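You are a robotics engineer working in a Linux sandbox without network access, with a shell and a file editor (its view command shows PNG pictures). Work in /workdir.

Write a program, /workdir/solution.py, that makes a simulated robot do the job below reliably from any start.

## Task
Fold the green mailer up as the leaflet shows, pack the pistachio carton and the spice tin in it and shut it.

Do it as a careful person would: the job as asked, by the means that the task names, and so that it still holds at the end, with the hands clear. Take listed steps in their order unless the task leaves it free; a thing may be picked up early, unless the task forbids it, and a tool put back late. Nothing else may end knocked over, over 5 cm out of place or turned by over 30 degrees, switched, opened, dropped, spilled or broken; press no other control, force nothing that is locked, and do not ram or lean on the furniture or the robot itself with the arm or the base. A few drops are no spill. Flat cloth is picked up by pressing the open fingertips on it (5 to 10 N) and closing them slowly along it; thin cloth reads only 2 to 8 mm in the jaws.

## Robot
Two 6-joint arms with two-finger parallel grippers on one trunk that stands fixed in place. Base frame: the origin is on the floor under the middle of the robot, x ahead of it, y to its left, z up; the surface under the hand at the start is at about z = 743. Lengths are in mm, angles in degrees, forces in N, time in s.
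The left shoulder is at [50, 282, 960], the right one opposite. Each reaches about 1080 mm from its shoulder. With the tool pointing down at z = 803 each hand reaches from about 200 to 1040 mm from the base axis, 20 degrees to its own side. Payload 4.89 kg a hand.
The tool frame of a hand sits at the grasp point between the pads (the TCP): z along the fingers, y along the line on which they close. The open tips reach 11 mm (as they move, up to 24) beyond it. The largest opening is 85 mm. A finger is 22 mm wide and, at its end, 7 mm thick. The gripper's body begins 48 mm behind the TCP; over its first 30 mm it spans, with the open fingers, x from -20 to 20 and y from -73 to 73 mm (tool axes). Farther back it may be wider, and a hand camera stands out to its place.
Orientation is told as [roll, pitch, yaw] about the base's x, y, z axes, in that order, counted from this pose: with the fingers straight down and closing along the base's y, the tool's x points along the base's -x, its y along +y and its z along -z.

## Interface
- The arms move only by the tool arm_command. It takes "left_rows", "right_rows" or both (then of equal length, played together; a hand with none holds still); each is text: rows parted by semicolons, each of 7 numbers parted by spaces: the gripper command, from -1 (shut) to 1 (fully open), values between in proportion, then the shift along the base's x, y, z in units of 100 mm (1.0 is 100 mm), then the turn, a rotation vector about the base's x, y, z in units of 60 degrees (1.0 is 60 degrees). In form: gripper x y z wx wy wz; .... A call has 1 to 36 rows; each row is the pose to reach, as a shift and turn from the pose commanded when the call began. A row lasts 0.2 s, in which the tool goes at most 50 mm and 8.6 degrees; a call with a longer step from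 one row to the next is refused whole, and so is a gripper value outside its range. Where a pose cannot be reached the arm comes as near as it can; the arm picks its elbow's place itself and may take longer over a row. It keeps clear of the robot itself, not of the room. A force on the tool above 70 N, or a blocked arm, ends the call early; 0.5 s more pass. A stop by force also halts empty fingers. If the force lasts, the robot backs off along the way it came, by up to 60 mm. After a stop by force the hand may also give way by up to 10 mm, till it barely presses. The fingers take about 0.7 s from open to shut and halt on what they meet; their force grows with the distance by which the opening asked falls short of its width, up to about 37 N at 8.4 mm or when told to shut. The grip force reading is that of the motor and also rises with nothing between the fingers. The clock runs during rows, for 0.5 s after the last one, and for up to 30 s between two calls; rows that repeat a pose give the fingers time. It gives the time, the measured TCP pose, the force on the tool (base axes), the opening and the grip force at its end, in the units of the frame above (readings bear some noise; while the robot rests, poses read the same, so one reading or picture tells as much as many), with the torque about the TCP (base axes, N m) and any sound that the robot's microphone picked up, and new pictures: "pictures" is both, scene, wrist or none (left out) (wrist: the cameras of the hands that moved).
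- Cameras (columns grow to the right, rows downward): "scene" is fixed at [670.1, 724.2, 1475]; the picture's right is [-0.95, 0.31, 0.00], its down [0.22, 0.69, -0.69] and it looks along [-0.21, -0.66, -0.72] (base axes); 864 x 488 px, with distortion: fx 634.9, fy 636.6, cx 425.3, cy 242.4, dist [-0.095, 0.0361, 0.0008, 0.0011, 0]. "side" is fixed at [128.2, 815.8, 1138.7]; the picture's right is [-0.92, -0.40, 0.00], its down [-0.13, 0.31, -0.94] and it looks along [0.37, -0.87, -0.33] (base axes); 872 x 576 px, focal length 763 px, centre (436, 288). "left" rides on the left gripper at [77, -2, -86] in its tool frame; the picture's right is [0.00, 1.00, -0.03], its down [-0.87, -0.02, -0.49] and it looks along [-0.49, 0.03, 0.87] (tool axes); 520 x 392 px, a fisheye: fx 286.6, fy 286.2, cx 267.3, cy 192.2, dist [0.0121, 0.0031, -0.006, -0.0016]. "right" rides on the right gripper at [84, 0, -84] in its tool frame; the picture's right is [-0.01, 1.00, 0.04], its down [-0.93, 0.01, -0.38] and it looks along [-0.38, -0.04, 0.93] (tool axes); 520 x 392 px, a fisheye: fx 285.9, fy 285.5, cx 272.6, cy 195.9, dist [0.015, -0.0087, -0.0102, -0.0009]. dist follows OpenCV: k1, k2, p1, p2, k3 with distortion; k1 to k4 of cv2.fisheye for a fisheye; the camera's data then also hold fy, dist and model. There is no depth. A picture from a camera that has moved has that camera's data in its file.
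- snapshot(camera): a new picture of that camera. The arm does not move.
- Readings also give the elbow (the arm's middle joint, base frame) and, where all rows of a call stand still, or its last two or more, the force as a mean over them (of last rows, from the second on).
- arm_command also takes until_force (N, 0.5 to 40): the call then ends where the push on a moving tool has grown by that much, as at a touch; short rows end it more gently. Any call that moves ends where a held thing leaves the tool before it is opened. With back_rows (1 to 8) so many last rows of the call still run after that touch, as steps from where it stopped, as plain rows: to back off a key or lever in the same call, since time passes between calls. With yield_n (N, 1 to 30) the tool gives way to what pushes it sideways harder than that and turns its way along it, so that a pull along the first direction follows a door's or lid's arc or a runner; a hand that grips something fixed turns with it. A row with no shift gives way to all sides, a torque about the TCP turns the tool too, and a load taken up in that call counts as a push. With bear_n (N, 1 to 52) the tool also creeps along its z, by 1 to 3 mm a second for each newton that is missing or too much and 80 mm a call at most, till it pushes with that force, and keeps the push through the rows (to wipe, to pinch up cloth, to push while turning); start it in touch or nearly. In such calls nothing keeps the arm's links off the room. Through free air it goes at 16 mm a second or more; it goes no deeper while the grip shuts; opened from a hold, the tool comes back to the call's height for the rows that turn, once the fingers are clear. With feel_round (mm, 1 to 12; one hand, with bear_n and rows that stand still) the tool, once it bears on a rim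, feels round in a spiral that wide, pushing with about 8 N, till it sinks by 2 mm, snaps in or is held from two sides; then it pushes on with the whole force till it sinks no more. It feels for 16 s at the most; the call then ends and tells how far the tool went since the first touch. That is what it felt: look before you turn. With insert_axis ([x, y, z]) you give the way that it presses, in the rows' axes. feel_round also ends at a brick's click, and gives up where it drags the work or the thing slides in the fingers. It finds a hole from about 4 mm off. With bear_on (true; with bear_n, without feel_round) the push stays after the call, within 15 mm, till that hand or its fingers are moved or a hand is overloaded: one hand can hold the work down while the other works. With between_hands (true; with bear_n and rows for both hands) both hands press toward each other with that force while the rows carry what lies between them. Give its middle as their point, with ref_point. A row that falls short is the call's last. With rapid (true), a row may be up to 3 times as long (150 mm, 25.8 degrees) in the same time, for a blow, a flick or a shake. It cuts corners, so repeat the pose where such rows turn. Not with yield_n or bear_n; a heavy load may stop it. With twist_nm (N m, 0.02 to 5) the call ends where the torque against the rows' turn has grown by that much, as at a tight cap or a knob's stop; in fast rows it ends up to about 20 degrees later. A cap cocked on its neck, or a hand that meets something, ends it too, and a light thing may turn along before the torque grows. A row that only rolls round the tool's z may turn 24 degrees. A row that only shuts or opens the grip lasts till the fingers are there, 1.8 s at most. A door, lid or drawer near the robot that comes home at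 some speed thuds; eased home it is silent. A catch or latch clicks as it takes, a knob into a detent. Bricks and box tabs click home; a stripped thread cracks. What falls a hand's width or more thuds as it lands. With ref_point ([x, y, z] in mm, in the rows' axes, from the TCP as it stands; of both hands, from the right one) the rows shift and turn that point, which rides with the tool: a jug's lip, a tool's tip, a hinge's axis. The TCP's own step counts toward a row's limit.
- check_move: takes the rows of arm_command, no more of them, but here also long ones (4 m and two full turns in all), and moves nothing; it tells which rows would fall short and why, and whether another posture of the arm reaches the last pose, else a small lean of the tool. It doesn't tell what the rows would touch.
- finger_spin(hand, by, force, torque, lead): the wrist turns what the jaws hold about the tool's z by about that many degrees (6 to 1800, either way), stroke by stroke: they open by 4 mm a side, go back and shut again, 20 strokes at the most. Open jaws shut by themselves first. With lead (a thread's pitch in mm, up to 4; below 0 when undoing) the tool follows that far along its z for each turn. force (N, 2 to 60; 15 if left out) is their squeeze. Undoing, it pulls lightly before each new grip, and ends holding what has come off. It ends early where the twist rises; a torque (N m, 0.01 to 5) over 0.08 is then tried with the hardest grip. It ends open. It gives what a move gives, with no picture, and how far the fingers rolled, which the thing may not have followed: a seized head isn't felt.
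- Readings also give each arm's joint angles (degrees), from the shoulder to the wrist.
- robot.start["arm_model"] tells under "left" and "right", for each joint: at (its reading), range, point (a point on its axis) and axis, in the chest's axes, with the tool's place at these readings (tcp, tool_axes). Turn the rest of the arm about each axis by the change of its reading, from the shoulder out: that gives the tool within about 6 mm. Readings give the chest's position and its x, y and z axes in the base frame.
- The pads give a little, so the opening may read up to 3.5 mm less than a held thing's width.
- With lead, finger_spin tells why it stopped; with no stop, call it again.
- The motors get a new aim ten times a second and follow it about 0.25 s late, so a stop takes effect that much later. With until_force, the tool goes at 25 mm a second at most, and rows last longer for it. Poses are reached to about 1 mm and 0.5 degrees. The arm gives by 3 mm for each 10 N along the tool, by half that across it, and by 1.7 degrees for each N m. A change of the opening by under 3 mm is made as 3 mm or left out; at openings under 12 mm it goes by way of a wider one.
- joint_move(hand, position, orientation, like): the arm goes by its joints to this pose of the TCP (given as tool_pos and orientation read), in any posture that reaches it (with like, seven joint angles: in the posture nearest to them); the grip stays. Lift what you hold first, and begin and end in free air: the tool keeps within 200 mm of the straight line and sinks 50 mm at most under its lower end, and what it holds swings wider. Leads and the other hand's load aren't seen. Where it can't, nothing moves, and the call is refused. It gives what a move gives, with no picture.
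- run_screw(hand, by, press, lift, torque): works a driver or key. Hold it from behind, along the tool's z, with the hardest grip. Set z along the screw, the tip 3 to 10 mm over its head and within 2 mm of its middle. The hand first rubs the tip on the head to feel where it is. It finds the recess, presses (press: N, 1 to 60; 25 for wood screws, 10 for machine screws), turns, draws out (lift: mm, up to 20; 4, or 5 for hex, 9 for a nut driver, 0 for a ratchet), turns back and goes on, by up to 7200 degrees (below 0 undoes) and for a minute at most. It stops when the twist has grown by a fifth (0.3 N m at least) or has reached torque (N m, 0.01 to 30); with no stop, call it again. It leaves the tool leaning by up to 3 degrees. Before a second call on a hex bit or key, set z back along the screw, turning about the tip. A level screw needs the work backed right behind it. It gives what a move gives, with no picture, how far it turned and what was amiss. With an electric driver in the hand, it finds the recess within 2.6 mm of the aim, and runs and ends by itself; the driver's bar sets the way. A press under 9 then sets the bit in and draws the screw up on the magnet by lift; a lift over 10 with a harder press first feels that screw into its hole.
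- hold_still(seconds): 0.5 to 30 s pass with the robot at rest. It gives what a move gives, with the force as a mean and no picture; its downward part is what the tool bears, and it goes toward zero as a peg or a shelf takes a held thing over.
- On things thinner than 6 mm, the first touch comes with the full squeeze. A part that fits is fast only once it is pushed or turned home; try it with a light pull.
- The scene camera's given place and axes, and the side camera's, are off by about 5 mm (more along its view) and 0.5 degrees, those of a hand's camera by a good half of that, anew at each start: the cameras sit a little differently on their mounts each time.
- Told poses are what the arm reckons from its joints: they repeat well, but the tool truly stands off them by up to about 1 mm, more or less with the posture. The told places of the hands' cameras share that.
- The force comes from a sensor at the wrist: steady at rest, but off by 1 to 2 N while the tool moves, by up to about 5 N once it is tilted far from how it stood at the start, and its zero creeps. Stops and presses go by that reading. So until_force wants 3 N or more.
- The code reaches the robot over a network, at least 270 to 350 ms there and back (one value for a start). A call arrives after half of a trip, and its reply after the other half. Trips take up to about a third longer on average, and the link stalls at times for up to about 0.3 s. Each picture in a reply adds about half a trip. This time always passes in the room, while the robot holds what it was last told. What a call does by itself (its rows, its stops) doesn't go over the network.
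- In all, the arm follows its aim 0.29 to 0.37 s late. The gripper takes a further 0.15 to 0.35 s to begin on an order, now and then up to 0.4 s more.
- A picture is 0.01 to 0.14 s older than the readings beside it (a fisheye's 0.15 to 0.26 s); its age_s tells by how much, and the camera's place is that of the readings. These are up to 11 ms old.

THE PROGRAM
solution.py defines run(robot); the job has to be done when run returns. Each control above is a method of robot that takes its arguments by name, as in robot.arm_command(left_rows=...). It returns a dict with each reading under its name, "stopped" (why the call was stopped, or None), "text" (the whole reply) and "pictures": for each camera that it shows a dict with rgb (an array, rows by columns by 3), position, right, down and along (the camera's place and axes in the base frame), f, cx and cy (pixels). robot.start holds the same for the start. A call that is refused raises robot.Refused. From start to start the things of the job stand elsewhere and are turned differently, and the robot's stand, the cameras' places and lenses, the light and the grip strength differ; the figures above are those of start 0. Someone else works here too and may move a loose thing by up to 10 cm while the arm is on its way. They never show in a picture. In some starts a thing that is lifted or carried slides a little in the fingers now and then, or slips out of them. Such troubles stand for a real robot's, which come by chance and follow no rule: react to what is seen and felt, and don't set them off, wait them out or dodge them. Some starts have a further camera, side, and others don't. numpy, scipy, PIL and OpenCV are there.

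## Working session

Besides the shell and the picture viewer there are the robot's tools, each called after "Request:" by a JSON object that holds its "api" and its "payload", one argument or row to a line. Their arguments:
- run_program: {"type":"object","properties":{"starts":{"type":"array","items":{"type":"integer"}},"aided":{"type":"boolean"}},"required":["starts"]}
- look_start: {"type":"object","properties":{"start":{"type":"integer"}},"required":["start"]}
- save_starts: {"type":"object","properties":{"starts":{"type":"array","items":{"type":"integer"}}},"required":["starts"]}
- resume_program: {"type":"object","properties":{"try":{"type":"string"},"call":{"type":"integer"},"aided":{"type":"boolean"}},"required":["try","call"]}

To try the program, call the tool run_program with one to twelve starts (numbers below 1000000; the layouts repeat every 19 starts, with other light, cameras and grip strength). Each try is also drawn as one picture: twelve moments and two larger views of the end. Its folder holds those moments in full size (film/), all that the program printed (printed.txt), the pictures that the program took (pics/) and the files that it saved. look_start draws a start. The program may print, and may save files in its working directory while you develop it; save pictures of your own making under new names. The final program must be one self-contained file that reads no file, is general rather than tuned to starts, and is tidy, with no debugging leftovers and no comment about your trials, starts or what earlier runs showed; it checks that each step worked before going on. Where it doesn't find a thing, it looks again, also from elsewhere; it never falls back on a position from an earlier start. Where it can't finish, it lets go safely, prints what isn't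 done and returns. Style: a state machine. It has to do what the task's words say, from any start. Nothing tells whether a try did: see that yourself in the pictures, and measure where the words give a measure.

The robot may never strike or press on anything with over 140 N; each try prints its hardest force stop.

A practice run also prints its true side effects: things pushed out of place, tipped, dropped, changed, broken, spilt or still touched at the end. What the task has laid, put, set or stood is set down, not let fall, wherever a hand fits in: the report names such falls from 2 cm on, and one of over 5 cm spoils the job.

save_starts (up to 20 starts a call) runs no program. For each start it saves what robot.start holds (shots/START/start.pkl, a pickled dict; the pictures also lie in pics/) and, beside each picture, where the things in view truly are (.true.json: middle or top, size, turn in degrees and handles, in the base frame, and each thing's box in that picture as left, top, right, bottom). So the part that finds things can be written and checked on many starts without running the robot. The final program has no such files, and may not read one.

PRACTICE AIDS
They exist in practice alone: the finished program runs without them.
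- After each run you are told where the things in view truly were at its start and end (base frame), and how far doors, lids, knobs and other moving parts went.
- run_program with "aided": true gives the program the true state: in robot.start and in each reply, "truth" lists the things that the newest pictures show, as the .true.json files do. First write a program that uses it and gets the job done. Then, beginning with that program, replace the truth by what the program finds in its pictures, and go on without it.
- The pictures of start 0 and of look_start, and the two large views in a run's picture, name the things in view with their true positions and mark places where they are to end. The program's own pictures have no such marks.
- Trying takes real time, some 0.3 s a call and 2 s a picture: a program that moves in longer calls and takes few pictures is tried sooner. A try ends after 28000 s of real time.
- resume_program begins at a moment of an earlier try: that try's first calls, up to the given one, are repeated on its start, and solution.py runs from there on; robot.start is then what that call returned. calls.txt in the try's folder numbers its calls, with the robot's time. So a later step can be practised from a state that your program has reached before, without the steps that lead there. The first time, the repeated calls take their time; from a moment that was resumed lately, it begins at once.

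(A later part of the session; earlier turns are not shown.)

```bash
cd /workdir && cat src/a_head.py src/b_model.py src/c_arms.py
```

```text
"""Folds the green mailer, packs the pistachio carton and the spice tin in it and shuts it."""
import re

import cv2
import numpy as np
from scipy import ndimage, optimize
from scipy.spatial.transform import Rotation

X, Y, Z = np.eye(3)
DOWN = np.diag([-1.0, 1.0, -1.0])
RIGHT, LEFT = 1, -1
NAME = {RIGHT: "right", LEFT: "left"}
CARTON, TIN = "pistachio carton", "spice tin"


class Failed(Exception):
    """A step did not work."""


def turn(axis, degrees):
    return Rotation.from_rotvec(np.asarray(axis, float) * degrees, degrees=True).as_matrix()


def turn_vector(matrix):
    return Rotation.from_matrix(matrix).as_rotvec(degrees=True)


def unit(degrees):
    return np.array([np.cos(np.radians(degrees)), np.sin(np.radians(degrees))])


def wrap(degrees, period=360.0):
    return (degrees + period / 2) % period - period / 2


def steps(first, last, size):
    return np.linspace(first, last, max(2, int(np.ceil(abs(last - first) / size)) + 1))


class Frame:
    """A frame on the table top, turned by yaw about the base's z."""

    def __init__(self, origin, yaw):
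        self.origin = np.array(origin, float)
        self.yaw = float(yaw)
        self.axes = turn(Z, yaw)

    def to_base(self, points):
        return np.asarray(points, float) @ self.axes.T + self.origin

    def from_base(self, points):
        return (np.asarray(points, float) - self.origin) @ self.axes

    def moved(self, x=0.0, y=0.0, yaw=0.0, z=0.0):
        return Frame(self.to_base([x, y, z]), self.yaw + yaw)


# ---------------------------------------------------------------------------------------------
# The mailer. Its frame lies on the table under the middle of its floor, with y toward the lid.
# ---------------------------------------------------------------------------------------------

HALF_LENGTH, HALF_DEPTH, WALL, LID, FLAP = 93.2, 56.5, 61.0, 109.4, 56.0
CARD, MID = 3.0, 1.5


def rectangle(x0, x1, y0, y1):
    return [(x0, y0), (x1, y0), (x1, y1), (x0, y1)]


def cut_pattern():
    """For each panel of the flat blank: its parent, a point on its crease, that crease's axis, its outline."""
    flap = [(77.5, 227), (77.5, 263), (75, 273), (68, 280.5), (58, 283)]
    ear = np.array([(90, 59.5), (140, 59.5), (142, 62), (142, 100), (118, 113), (90, 115)])
    wing = [(82, 121), (92, 123), (104, 129), (118, 142), (128, 156), (135, 168), (135, 202), (82, 221)]
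    panels = {
        "floor": (None, (0, 56.5), -X, rectangle(-93.2, 93.2, -56.5, 56.5)),
        "front": ("floor", (0, -56.5), -X, rectangle(-90, 90, -117, -56.5)),
        "back": ("floor", (0, 56.5), X, rectangle(-90, 90, 56.5, 117.6)),
        "lid": ("back", (0, 117.6), X, rectangle(-82, 82, 117.6, 227)),
        "flap": ("lid", (0, 227), X, flap + [(-x, y) for x, y in flap[::-1]]),
    }
    for side, name in NAME.items():
        for panel, parent, x, outline in (
                ("front ear", "front", 90, ear * [1, -1]),
                ("back ear", "back", 90, ear),
                ("wing", "lid", 82, wing),
                ("outer", "floor", 93.2, rectangle(93.2, 154.3, -58, 58)),
                ("top", name + " outer", 154.3, rectangle(154.3, 161.1, -54, 54)),
                ("inner", name + " top", 161.1, [(161.1, -54), (221, -51), (221, 51), (161.1, 54)])):
            panels[name + " " + panel] = (parent, (side * x, 0), -side * Y, np.array(outline) * [side, 1])
    return panels


def along_outline(outline, spacing):
    corners = np.array(outline, float)
    points = []
    for a, b in zip(corners, np.roll(corners, -1, axis=0)):
        count = max(1, round(np.linalg.norm(b - a) / spacing))
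        points += [a + (b - a) * (index + 0.5) / count for index in range(count)]
    return points


def at_heights(points, *heights):
    return np.array([(*point, height) for height in heights for point in points])


PANELS = cut_pattern()
CREASES = list(PANELS)[1:]
CORNERS = {name: at_heights(panel[3], 0, CARD) for name, panel in PANELS.items()}
EDGES = {name: at_heights(along_outline(panel[3], 5), 0, CARD) for name, panel in PANELS.items()}


def frame_of(shape):
    """A shape holds the mailer's x, y, z and yaw and the angle of each panel.

    The angles of the floor and the back wall count from the table, since the blank can tip back.
    """
    return Frame([shape["x"], shape["y"], shape["z"]], shape["yaw"])


def panel_places(shape):
    """For each panel, the axes and shift that take its points from the flat blank to the base frame."""
    frame = frame_of(shape)
    places = {}
    angles = shape | {"back": shape["back"] + shape["floor"]}
    bends = turn([PANELS[name][2] * angles[name] for name in PANELS], 1)
    for name, bend in zip(PANELS, bends):
        axes, shift = places.get(PANELS[name][0], (frame.axes, frame.origin))
        hinge = np.array([*PANELS[name][1], MID])
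        places[name] = (axes @ bend, axes @ (hinge - bend @ hinge) + shift)
    return places


def placed(places, points):
    return [points[name] @ axes.T + shift for name, (axes, shift) in places.items()]


# ---------------------------------------------------------------------------------------------
# The arms
# ---------------------------------------------------------------------------------------------

PAD_HALF_WIDTH, PAD_THICKNESS = 10.5, 6.3
FINGER_CORNERS = np.array([[PAD_HALF_WIDTH, PAD_THICKNESS, 0], [7.5, 12.5, -7]])
GIVE_DOWN, GIVE_ACROSS = 0.32, 0.37  # mm for each newton at the fingertips


def pose(x, y, z, camera=-90.0, out=0.0, back=0.0, grip=0.0):
    """A hand's pose in a frame on the table; for the left hand, x and all angles are mirrored.

    x, y, z is the point between the fingertips, camera the bearing of the hand's camera, out and
    back how far the wrist leans toward +x and +y, and grip the opening.
    """
    return np.array([x, y, z, camera, out, back, grip], float)


def shifted(start, x=0.0, y=0.0, z=0.0, grip=None):
    result = start + [x, y, z, 0, 0, 0, 0]
    if grip is not None:
        result[6] = grip
    return result


def tool_axes(camera, out, back):
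    return turn([-back, out, 0], 1) @ turn(Z, camera + 180) @ DOWN


def tool_angles(axes):
    wrist = -axes[:, 2]
    aside = np.hypot(wrist[0], wrist[1]) + 1e-9
    out, back = wrist[:2] / aside * np.degrees(np.arctan2(aside, wrist[2]))
    upright = turn([back, -out, 0], 1) @ axes
    return wrap(np.degrees(np.arctan2(upright[1, 0], upright[0, 0])) + 70) - 70, out, back


def tip_reach(grip):
    """How far the fingertips stand beyond the TCP; the fingers swing on 57.5 mm links."""
    return np.sqrt(57.5 ** 2 - (grip / 2 - 5.7) ** 2) - 33.0


def touching(point, normal, camera=-90.0, out=0.0, back=0.0):
    """The pose in which the shut fingertips, beside the point, just touch a plane.

    The normal points from the fingers into the plane.
    """
    normal = np.asarray(normal, float)
    x, y, z = normal @ tool_axes(camera, out, back)
    return pose(*(point - normal * max(FINGER_CORNERS @ [abs(x), abs(y), z])), camera, out, back)


class Arms:
    """Moves both hands along paths of poses given in self.frame."""

    def __init__(self, robot):
        self.robot = robot
        self.reading = robot.start
        self.frame = Frame([0, 0, 0], -90)
        self.clicks = 0
        self.aim = {}
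        for hand in NAME:
            self.aim[hand] = (*self.tool(hand), min(85.0, self.opening(hand)))

    def tool(self, hand):
        angles = self.reading[NAME[hand] + "_orientation"]
        axes = Rotation.from_euler("xyz", angles, degrees=True).as_matrix() @ DOWN
        return np.array(self.reading[NAME[hand] + "_tool_pos"], float), axes

    def opening(self, hand):
        return self.reading[NAME[hand] + "_grip_width"]

    def force(self, hand):
        return np.array(self.reading[NAME[hand] + "_wrist_force"]) @ self.frame.axes * [hand, 1, 1]

    def to_tool(self, hand, where, frame=None):
        frame = frame or self.frame
        axes = frame.axes @ np.diag([hand, 1, 1]) @ tool_axes(*where[3:6]) @ np.diag([1, hand, 1])
        tip = frame.to_base(where[:3] * [hand, 1, 1])
        return tip - axes[:, 2] * tip_reach(where[6]), axes, where[6]

    def to_pose(self, hand, position, axes, grip):
        tip = self.frame.from_base(position + axes[:, 2] * tip_reach(grip)) * [hand, 1, 1]
        axes = np.diag([hand, 1, 1]) @ self.frame.axes.T @ axes @ np.diag([1, hand, 1])
        return pose(*tip, *tool_angles(axes), grip)

    def at(self, hand):
        """Where the hand is."""
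        return self.to_pose(hand, *self.tool(hand), self.opening(hand))

    def sent(self, hand):
        """Where the hand was told to be."""
        return self.to_pose(hand, *self.aim[hand])

    def settle(self, *hands):
        """Takes the measured poses of hands in free air as their commanded ones."""
        self.reading = self.robot.hold_still(seconds=0.5)
        for hand in hands:
            self.aim[hand] = (*self.tool(hand), self.aim[hand][2])

    def swing(self, hand, where):
        """Goes to a pose by the joints, where the straight way is barred."""
        position, axes, _ = self.to_tool(hand, where)
        angles = Rotation.from_matrix(axes @ DOWN).as_euler("xyz", degrees=True)
        self.robot.joint_move(hand=NAME[hand], position=position.tolist(), orientation=angles.tolist())
        self.settle(hand)

    def move(self, hand, *path, **options):
        return self.move_both({hand: path}, **options)

    def move_both(self, paths, speed=200.0, carrying=False, leeway=8.0, **options):
        """Runs the hands' paths together, pose by pose. Returns whether until_force ended them."""
        rows = self.sample(paths, speed)
        for _ in range(len(rows) + 5):
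            part = [{hand: self.to_tool(hand, row[hand]) for hand in paths} for row in rows[:24]]
            texts = {NAME[hand] + "_rows": "; ".join(self.row_text(hand, row[hand]) for row in part)
                     for hand in paths}
            self.reading = self.robot.arm_command(**texts, **options)
            self.clicks += self.reading["text"].count("click")
            stopped = self.reading["stopped"] or ""
            short = re.search(r"out of reach.*?rows? (\d+)", self.reading["text"])
            ended = re.search(r"row (\d+)", stopped) or short
            done = min(int(ended[1]), len(part)) if ended else len(part)
            self.aim.update(part[done - 1])
            released = "left the tool" in stopped
            for hand in NAME if stopped and not released else paths if stopped or short else ():
                self.aim[hand] = (*self.tool(hand), self.aim[hand][2])
            if "as much as was asked" in stopped:
                return True
            if stopped and (carrying or not released):
                raise Failed(stopped)
            rest = rows[done - released:]
            if not rest:
                break
            rows = self.sample({hand: [row[hand] for row in rest] for hand in paths}, speed)
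        if max(abs(self.sent(hand) - rows[-1][hand])[:3].max() for hand in paths) > leeway:
            raise Failed("a hand does not reach its place")
        return False

    def sample(self, paths, speed):
        rows = []
        here = {hand: self.sent(hand) for hand in paths}
        for index in range(max(len(path) for path in paths.values())):
            there = {hand: path[min(index, len(path) - 1)] for hand, path in paths.items()}
            count = 1.0
            for hand in paths:
                change = there[hand] - here[hand]
                pace = min(speed, 90.0) if there[hand][2] < 50 else speed
                count = max(count, np.linalg.norm(change[:3]) / (0.2 * pace),
                            (abs(change[3]) + np.linalg.norm(change[4:6])) / 8.3,
                            abs(change[6]) / (0.2 * min(speed, 100.0)))
            count = int(np.ceil(count - 1e-6))
            rows += [{hand: here[hand] + share * (there[hand] - here[hand]) for hand in paths}
                     for share in np.arange(1, count + 1) / count]
            here = there
        return rows

    def row_text(self, hand, target):
        position, axes, grip = target
        shift = (position - self.aim[hand][0]) / 100
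        twist = turn_vector(axes @ self.aim[hand][1].T) / 60
        return " ".join("%.5f" % value for value in (np.clip(grip / 42.5 - 1, -1, 1), *shift, *twist))
```

```bash
cd /workdir && cat src/e_job.py
```

```text
# ---------------------------------------------------------------------------------------------
# The handwork
# ---------------------------------------------------------------------------------------------

AJAR = 44.0  # the lid's tilt at which its wings are inside the box
SLIP = 1.25  # the fingers' way for each unit by which they slide the card
PARK = pose(185, -60, 255, camera=-22, out=23, back=-9, grip=85)
ON_RIM = pose(97, -18, 63.5, camera=0, out=25)
TIN_SPOT, CARTON_SPOT = pose(12, 16, 8.5, back=-18), pose(17, -17, 6.5)


class Hands:
    """The handwork, in the mailer's frame."""

    def __init__(self, arms):
        self.arms = arms

    # Holding and prying ------------------------------------------------------------------------

    def park(self, where=PARK):
        """Draws both hands back along their fingers and takes them to where they see the mailer."""
        arms = self.arms
        paths = {}
        for hand in NAME:
            here = arms.sent(hand)
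            wrist = -tool_axes(*here[3:6])[:, 2]
            clear = shifted(here, *(wrist * np.clip(120 - here[2], 0, 100)))
            paths[hand] = [clear, shifted(where, grip=here[6]), where]
        arms.move_both(paths, leeway=60)
        arms.settle(*NAME)

    def let_go(self):
        """Frees whatever the jaws hold, then parks."""
        arms = self.arms
        for hand in NAME:
            if arms.opening(hand) > arms.sent(hand)[6] + 1:
                arms.move(hand, *[shifted(arms.sent(hand), grip=min(85, arms.opening(hand) + 12))] * 4, speed=40)
        try:
            self.park()
        except Failed:
            for hand in NAME:
                self.lift(hand, 120)
                arms.swing(hand, PARK)
            self.park()

    def feel_height(self, hand):
        """The table's height, felt through the blank."""
        arms = self.arms
        arms.move(hand, pose(125, 0, 60, camera=-30), pose(125, 0, 16, camera=-30))
        if not arms.move(hand, pose(125, 0, -14, camera=-30), speed=10, until_force=4):
            raise Failed("no table under the hand")
        height = arms.frame.origin[2] + arms.at(hand)[2] - CARD
        arms.move(hand, pose(125, 0, 60, camera=-30))
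        arms.settle(*NAME)
        return height

    def slide(self, spot, target):
        """Both hands press on the mailer at that spot and slide it to the target frame."""
        arms, start = self.arms, self.arms.frame
        arms.move_both(dict.fromkeys(NAME, [shifted(spot, x=20, y=-10, z=60), shifted(spot, z=8)]))
        for hand in NAME:
            self.hold(hand, spot, 10)
        frames = [Frame(start.origin + min(SLIP, 1.6 * share) * (target.origin - start.origin),
                        start.yaw + share * (target.yaw - start.yaw)) for share in np.linspace(0.1, SLIP, 10)]
        arms.move_both({hand: [arms.to_pose(hand, *arms.to_tool(hand, arms.sent(hand), frame)) for frame in frames]
                        for hand in NAME}, speed=50)
        arms.frame = frames[-1]
        arms.move_both(dict.fromkeys(NAME, [shifted(spot, z=8)]), speed=30)

    def lift(self, hand, height=90):
        here = self.arms.sent(hand)
        if here[2] < height:
            self.arms.move(hand, shifted(here, z=min(20, height - here[2])), shifted(here, z=height - here[2]))

    def hold(self, hand, spot, force):
        """Presses the fingertips on the card with that force; the hand stands just above the spot."""
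        arms = self.arms
        free = np.clip(arms.force(hand)[2], -4, 4)
        lean = spot[4:6]
        skew = -0.11 * np.sin(np.radians(2 * lean))
        target = shifted(spot, *(skew * force), -GIVE_DOWN * force)
        arms.move(hand, spot, target, speed=30)
        for _ in range(3):
            missing = force - (arms.force(hand)[2] - free)
            if abs(missing) < 0.2 * force:
                return
            target = shifted(target, z=-np.clip(GIVE_DOWN * missing, -5, 5))
            arms.move(hand, target, speed=30)
        raise Failed("the hand does not bear on the card")

    def pry(self, hand, hinge, outward, length, angle, first_push, push):
        """Lifts a flat panel by pushing at its free edge while the finger follows it upward."""
        arms = self.arms
        outward = np.asarray(outward, float)
        finger = PAD_THICKNESS if outward[1] else PAD_HALF_WIDTH

        def on_edge(radius, degrees, level):
            c, s = unit(degrees)
            point = np.append(hinge + outward * (radius * c + MID * s + finger),
                              level + radius * s + MID * (1 - c))
            return pose(*point, camera=0)

        arms.move(hand, on_edge(length + 9, 0, 80), on_edge(length + 9, 0, 8))
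        free = arms.force(hand)
        arms.move(hand, on_edge(length + 7, 0, -2.5), speed=25)
        level = arms.at(hand)[2] - 0.4
        radius = length - 1.5
        for _ in range(6):
            arms.move(hand, on_edge(radius, 0, level), speed=20)
            missing = first_push - (arms.force(hand) - free)[:2] @ outward
            if missing < 1.5:
                break
            radius -= min(2.2, GIVE_ACROSS * missing)
        else:
            return False
        radius += GIVE_ACROSS * (first_push - missing)

        def lifting(degrees):
            return on_edge(radius - GIVE_ACROSS * np.interp(degrees, [0, 6], [first_push, push]), degrees, level)

        for a in (4, 8, 12, 16, 20):
            arms.move(hand, lifting(a - 2), lifting(a), speed=25)
        arms.move(hand, *map(lifting, steps(24, angle, 4)), speed=50)
        pressing = (arms.force(hand) - free)[:2] @ outward
        path = [on_edge(radius - GIVE_ACROSS * push * np.interp(a, [0.5 * angle, angle], [0.2, 1]), a, level)
                for a in steps(angle, 0.5 * angle, 6)]
        arms.move(hand, *path, on_edge(radius + 14, 0.4 * angle, level), speed=80)
        return pressing > 0.25 * push

    def hold_side_panel(self, hand, force=20, x=188):
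        """Holds the blank by the side panel that lies flat on this hand's side."""
        spot = pose(x, 0, 5.5, camera=0, out=15, grip=56)
        self.lift(hand)
        self.arms.move(hand, shifted(spot, x=20, z=90), shifted(spot, z=8))
        self.hold(hand, spot, force)

    # The walls ---------------------------------------------------------------------------------

    def crease_back_wall(self, hand):
        """Holds the back wall flat and lifts the floor, which bends the crease between them."""
        arms, other = self.arms, -hand
        spot = touching([22, 84, 3], -Z, camera=0, out=30, back=5)
        arms.move(other, shifted(spot, z=100), shifted(spot, z=8))
        self.hold(other, spot, 32)
        return self.pry(hand, np.array([-28, HALF_DEPTH]), -Y[:2], 173.5, 54, 9, 9)

    def crease_front_wall(self, hand):
        arms, other = self.arms, -hand
        spot = touching([22, 15, 3], -Z, camera=0, out=30, back=5)
        arms.move_both({other: [shifted(arms.sent(other), z=35)], hand: [shifted(arms.sent(hand), y=-25)]}, speed=60)
        arms.move(other, shifted(arms.sent(other), z=15), shifted(spot, y=8, z=40), shifted(spot, y=5, z=25))
        arms.move(other, shifted(spot, y=1, z=8), speed=40)
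        self.hold(other, spot, 36)
        return self.pry(hand, np.array([-28, -HALF_DEPTH]), -Y[:2], 60.5, 64, 12, 14)

    def fold_front_wall(self, hand, first, angle):
        arms = self.arms

        def before(a):
            lean = np.interp(a, [90, 140], [15, 0])
            c, s = unit(a)
            steep = unit(max(a, 90 - lean))
            out, up = 60.5 * unit(a) + MID * np.array([s, -c]) - 17 * steep
            return touching(np.array([-28, -HALF_DEPTH - out, MID + up]), [0, *steep[::-1]], camera=0, back=-lean)

        start = before(first)
        arms.move(hand, shifted(start, y=-15, z=25), shifted(start, y=-10))
        arms.move(hand, start, speed=40)
        arms.move(hand, *[before(a) for a in steps(first, angle, 8)], speed=60)
        arms.move(hand, *[before(a) for a in steps(angle, 55, 12)], speed=80)
        arms.move(hand, shifted(arms.sent(hand), y=-10, z=20), shifted(arms.sent(hand), y=-10, z=80))

    def fold_back_wall(self, hand, first, angle, last):
        arms = self.arms

        def behind(a):
            c, s = unit(a)
            radius = np.interp(a, [20, 140], [200, 212])
            x, out = np.interp(a, [8, 25], [58, 50]), np.interp(a, [110, 145], [57, 35])
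            point = np.array([x, HALF_DEPTH + radius * c + MID * s, MID + radius * s - MID * c])
            return touching(point, [0, -s, c], out=out)

        start = behind(first)
        arms.move(hand, shifted(start, x=130, y=-60, z=150), shifted(start, x=70, z=100), shifted(start, x=50))
        arms.move(hand, start, speed=80)
        arms.move(hand, *[behind(a) for a in steps(first, angle, 6)], speed=110)
        arms.move(hand, *[behind(a) for a in steps(angle, last, 8)], speed=140)
        arms.move(hand, shifted(arms.sent(hand), x=130, z=30), pose(230, 0, 230, -60, 30))

    def fold_ears(self, hand, angle):
        arms = self.arms

        def outside(a, end, height):
            """end is 1 for the back ear and -1 for the front ear."""
            c, s = unit(a)
            radius = np.interp(a, [30, 90], [41, 36])
            out = np.interp(a, [60, 130], [45, 0]) if end > 0 else np.interp(a, [45, 120], [20, 0])
            back = np.interp(a, [25, 70], [0, -24]) if end > 0 else 0
            y, z = [HALF_DEPTH, MID] + height * unit(80) + (radius * s - MID * c) * unit(170)
            return touching(np.array([90 + radius * c + MID * s, end * y, z]), [-s, -end * c, 0], out=out, back=back)

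        for end in (1, -1):
            start = shifted(outside(0, end, 30), y=end * 26, z=-6)
            arms.move(hand, shifted(start, x=60, z=90), shifted(start, x=30, z=10), start)
            for a0, a1 in ((0, 45), (50, 90), (95, 130), (135, angle)):
                arms.move(hand, *[outside(a, end, 30 - a / 16) for a in steps(a0, a1, 12)], speed=60)
            arms.move(hand, *[outside(a, end, 14 + a / 20) for a in steps(angle, 65, 15)], speed=80)
            arms.move(hand, shifted(arms.sent(hand), x=20, z=3), shifted(arms.sent(hand), x=45, z=30))

    def hold_floor(self, hand):
        spot = touching([25, -4, 3], -Z, camera=0, out=18, back=-5)
        self.arms.move(hand, shifted(spot, x=30, y=-25, z=130), shifted(spot, z=8))
        self.hold(hand, spot, 30)

    def raise_side(self, hand):
        """Bends the side panel up and over once; it springs back half way."""
        arms = self.arms
        self.pry(hand, np.array([157.0, -4]), X[:2], 64, 68, 6, 10)
        start = on_side(0, 22, 46, y=-4)
        arms.move(hand, shifted(start, x=12, z=15), shifted(start, x=8))
        arms.move(hand, start, *[on_side(0, a, 46, y=-4) for a in steps(28, 60, 8)], speed=60)
        arms.move(hand, *[on_side(a, 60, 46, y=-4) for a in steps(8, 90, 8)], speed=70)
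        arms.move(hand, *[on_side(90, a, 46, y=-4) for a in steps(68, 102, 8)], speed=50)
        arms.move(hand, *[on_side(90 - a, 102 - 1.2 * a, 46, y=-4) for a in steps(8, 52, 8)], speed=90)

    def stand_side(self, hand):
        """Stands the outer wall up and ends with the fingertips flat on its top."""
        arms = self.arms
        arms.move(hand, shifted(on_side(48, 55, 9), x=14), on_side(48, 55, 9), speed=60)
        arms.move(hand, *[on_side(a, 55 + (a - 48) / 3, 9) for a in steps(54, 87, 8)], speed=40)
        arms.move(hand, *[on_side(87, a, 9) for a in steps(76, 95, 8)], speed=30)

    def square_walls(self, hand):
        """Draws both walls upright by the top edges of the two ears on this hand's side."""
        arms = self.arms
        self.lift(hand, 85)
        arms.move(hand, pose(96, 0, 85, camera=0, grip=85), pose(96, 0, 68, camera=0, grip=85))
        arms.move(hand, *[pose(96, y, z, camera=0, back=back, grip=grip) for grip, y, z, back in (
            (85, 0, 61.5, 0), (70, 0, 58.8, 0), (54, 0, 55.6, -1), (38, 2, 52.5, -4), (28, 3, 50, -6))], speed=25)

    def crease_rim(self, hand):
        """Presses the top of the side wall half way over, then leans on its outer edge."""
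        arms = self.arms
        top = on_side(90, 92, 9)
        arms.move(hand, top + [0, 0, -4, 0, -8, 0, 0], speed=20)
        level = arms.at(hand)[2]
        for depth in np.arange(7, 20, 1.5):
            arms.move(hand, top + [-(depth - 7) / 3, 0, -depth, 0, -8, 0, 0], speed=20)
            if arms.at(hand)[2] < level - 2.4:
                break
        else:
            raise Failed("the rim of a side wall does not crease")
        arms.move(hand, *[on_rim(out, 12) for out in (0, 10, 20, 30)], on_rim(40, 20), speed=30)

    def tuck_inner_wall(self, hand):
        """The other hand swings the inner wall down, this one presses its tabs into the floor."""
        arms, other = self.arms, -hand

        def against(a, lift=0.0):
            c, s = unit(a)
            x, z = [-87, 66 + lift] + 50 * np.array([c, -s]) + MID * np.array([s, c])
            return touching(np.array([x, -8, z]), [-s, 0, -c], out=57)

        self.lift(other, 100)
        arms.move(other, pose(70, -20, 130, -45, 25), shifted(against(10), x=40, z=50), against(10))
        clicks = arms.clicks
        for beyond in (98, 101, 104):
            leaning = on_rim(40, 20)
            arms.move(hand, shifted(leaning, x=7), shifted(leaning, x=7), shifted(leaning, x=2), speed=20)
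            arms.move(other, *map(against, steps(25, 70, 10)), speed=60)
            arms.move(other, against(80, 1), against(90, 3.5), against(beyond, 4), speed=25)
            arms.move(hand, *[on_rim(out, 15) for out in (30, 20, 10)], on_rim(0, 25), speed=30)
            arms.move_both({hand: [on_rim(0, 52)], other: [against(beyond - 3, 0)]}, speed=15)
            if arms.clicks >= clicks + 2:
                arms.move(other, against(70), against(10), shifted(against(10), x=40, z=55), pose(70, -20, 140, -90, 30))
                arms.move(hand, on_rim(0, -20), shifted(on_rim(0, 0), x=50, y=-15, z=25), speed=60)
                return True
            arms.move(hand, *[on_rim(out, 15) for out in (0, 10, 20, 30)], leaning, speed=30)
            arms.move(other, against(70), against(40), speed=60)
        return False

    # The contents ------------------------------------------------------------------------------

    def pick_up(self, hand, spot):
        """Takes the carton or the tin with no more squeeze than it needs."""
        arms = self.arms
        arms.move(hand, shifted(spot, z=60, grip=85), shifted(spot, z=25, grip=85))
        if arms.move(hand, shifted(spot, z=4, grip=85), speed=25, until_force=6):
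            raise Failed("a finger came down on something")
        for grip in np.arange(62, 38, -3.1):
            arms.move(hand, *[shifted(spot, grip=grip)] * 3, speed=40)
            if arms.reading[NAME[hand] + "_gripper_force"] > 14:
                break
        else:
            raise Failed("the jaws are empty")
        arms.move(hand, shifted(spot, z=14, grip=grip), speed=60, carrying=True)

    def set_down(self, hand, spot, over):
        """Carries what the hand holds to the spot, the last stretch at that height, and lets go there."""
        arms = self.arms
        here = arms.sent(hand)
        spot = shifted(spot, grip=here[6])
        if here[0] > 220 > spot[0]:
            here = shifted(spot, x=220 - spot[0], y=-15, z=12)
        arms.move(hand, here, shifted(here, z=spot[2] + over - here[2]), shifted(spot, z=over), carrying=True)
        arms.move(hand, shifted(spot, z=9), speed=70, carrying=True)
        arms.move(hand, spot, speed=15, carrying=True, until_force=5)
        loose = shifted(arms.sent(hand), grip=arms.opening(hand) + 9)
        arms.move(hand, *[loose] * 4, speed=40)
        arms.move(hand, shifted(loose, z=30), speed=50)

    def push_tin_aside(self, width):
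        start = TIN_SPOT + [-width / 2 - 16, 0, 1.5, 0, 0, 0, 0]
        end = shifted(start, x=75 - width - PAD_THICKNESS - start[0])
        self.arms.move(RIGHT, *[shifted(start, z=30)] * 2, start, end, speed=50)
        self.arms.move(RIGHT, shifted(end, x=-8), shifted(end, x=-8, y=-20, z=90))

    # The lid -----------------------------------------------------------------------------------

    def hold_rim(self, hand, force=22):
        self.arms.move(hand, shifted(ON_RIM, x=45, y=-15, z=50), shifted(ON_RIM, z=8))
        self.hold(hand, ON_RIM, force)

    def crease_flap(self, hand):
        """Takes the flap by its faces and bends it forward."""
        arms = self.arms

        def on_flap(angle, grip=0, radius=24):
            tilt = np.interp(angle, [0, 60], [4, -4])
            c, s = unit(angle)
            return pose(15, *on_lid(tilt, LID + radius * c, radius * s), camera=0, back=-tilt - angle, grip=grip)

        arms.move(hand, shifted(on_flap(0, 60, 75), x=190, y=-20), on_flap(0, 60, 75))
        arms.move(hand, on_flap(0, 60), speed=80)
        arms.move(hand, *[on_flap(0)] * 3, speed=50)
        for a0, a1 in ((0, 30), (36, 68)):
            arms.move(hand, *map(on_flap, steps(a0, a1, 6)), speed=40)
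        arms.move(hand, *map(on_flap, steps(62, 36, 8)), *[on_flap(36, 50)] * 3, speed=60)
        clear = on_flap(36, 50, 80)
        arms.move(hand, clear, shifted(clear, x=190))

    def tuck_wings(self):
        """Each hand takes a wing, turns it in and leads it inside the side wall."""
        arms = self.arms

        def both(path, **options):
            return arms.move_both({LEFT: path, RIGHT: path}, **options)

        both([shifted(on_wing(0, 4, 50, 50), x=40), on_wing(0, 4, 50, 50)])
        both([on_wing(0, 4, 50)], speed=80)
        both([on_wing(0, 4)] * 3, speed=50)
        for a0, a1 in ((0, 60), (65, 94)):
            both([on_wing(a, 4) for a in steps(a0, a1, 6)], speed=40)
        both([on_wing(94, a) for a in steps(4, AJAR, 5)] + [on_wing(89, AJAR)], speed=40)

    def leave_wing(self, hand):
        self.arms.move(hand, *[on_wing(89, AJAR, 16)] * 3, speed=40)
        clear = on_wing(89, AJAR, 16, 38)
        self.arms.move(hand, clear, shifted(clear, x=90), speed=80)

    def shut_lid(self, hand):
        """Takes lid and flap between the fingertips, leads the flap in and presses the lid down."""
        arms = self.arms

        def astride(tilt, angle):
            c, s = unit(angle)
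            rear = on_lid(tilt, LID - 32, -MID)
            span = rear - on_lid(tilt, LID + 34 * c + MID * s, 34 * s - MID * c)
            grip, lean = np.linalg.norm(span), np.degrees(np.arctan2(span[1], span[0]))
            return pose(20, *(rear - grip / 2 * unit(lean)), camera=0, back=-lean, grip=grip)

        def on_top(tilt, lean, depth=0.0):
            y, z = on_lid(tilt, LID - 32, -MID) - 30 * unit(lean)
            return pose(20, y, z - depth, camera=0, back=-lean, grip=60)

        self.leave_wing(hand)
        start = astride(AJAR, 38)
        arms.move(hand, shifted(start, x=150, z=70), shifted(start, z=45))
        arms.move(hand, start, speed=50)
        self.leave_wing(-hand)
        arms.move(-hand, pose(170, -30, 120, camera=0, out=25))
        self.hold_rim(-hand)
        for tilt, angle in ((45, 55), (46, 72), (48, 94), (50, 116), (56, 122), (62, 120), (68, 110)):
            arms.move(hand, astride(tilt, angle), speed=30)
        for tilt, lean, depth in ((70, 25, 0), (78, 12, 0), (84, 5, 0), (90, 0, 0), (90, -3, 4), (90, -3, 8)):
            arms.move(hand, on_top(tilt, lean, depth), speed=30)
        arms.move(hand, on_top(90, 0, -50), speed=50)


def on_item(hand, item, place, frame):
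    """The jaws on the tin or, off its middle, on the carton."""
    x, y, _ = frame.from_base(place.origin) * [hand, 1, 1]
    if item == TIN:
        camera = np.interp(x, [150, 260, 330], [-10, -90, -150])
        return pose(x, y, 6, camera, *(18 * unit(camera)))
    camera = wrap(hand * (place.yaw - frame.yaw) + 35, 180) - 35
    return pose(*([x, y] + 20 * unit(camera)), 4, camera)


def on_wing(angle, tilt, grip=0.0, above=0.0):
    """The jaws on a wing that is turned in by angle."""
    axes = turn(X, tilt) @ turn(Z, -angle) @ turn(Y, 12) @ turn(Z, 180) @ DOWN
    c, s = unit(angle)
    tip = np.array([82 + 38 * c, *on_lid(tilt, 71, 38 * s)]) - above * axes[:, 2]
    return pose(*tip, *tool_angles(axes), grip)


def on_lid(tilt, along, inward):
    """y and z of a point that lies so far along the lid and inside it; tilt counts from upright."""
    return np.array([HALF_DEPTH + 1, WALL + MID]) + along * unit(90 + tilt) + inward * unit(180 + tilt)


def on_side(outer, bend, radius, y=-16):
    """The fingertips' inner corner on the outside of an inner wall, radius from its crease."""
    a = outer + bend
    lean = np.interp(a, [120, 165], [15, 0])
    c, s = unit(a)
    edge = [HALF_LENGTH, MID] + 61 * unit(outer) + 7 * unit(outer + 10) + 62 * unit(a) + MID * np.array([s, -c])
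    x, z = edge - (62 - radius) * unit(max(a, 90 - lean)) + PAD_HALF_WIDTH * unit(-lean)
    return pose(x, y, z, camera=0, out=lean)


def on_rim(out, force):
    """The fingertips rolled on the half-creased rim of a side wall to that lean."""
    x, z = np.array([86.5, 67]) - 1.5 * unit(-out)
    return pose(x - 0.11 * force * np.sin(np.radians(2 * out)), -16, z - GIVE_DOWN * force, camera=0, out=out)
```

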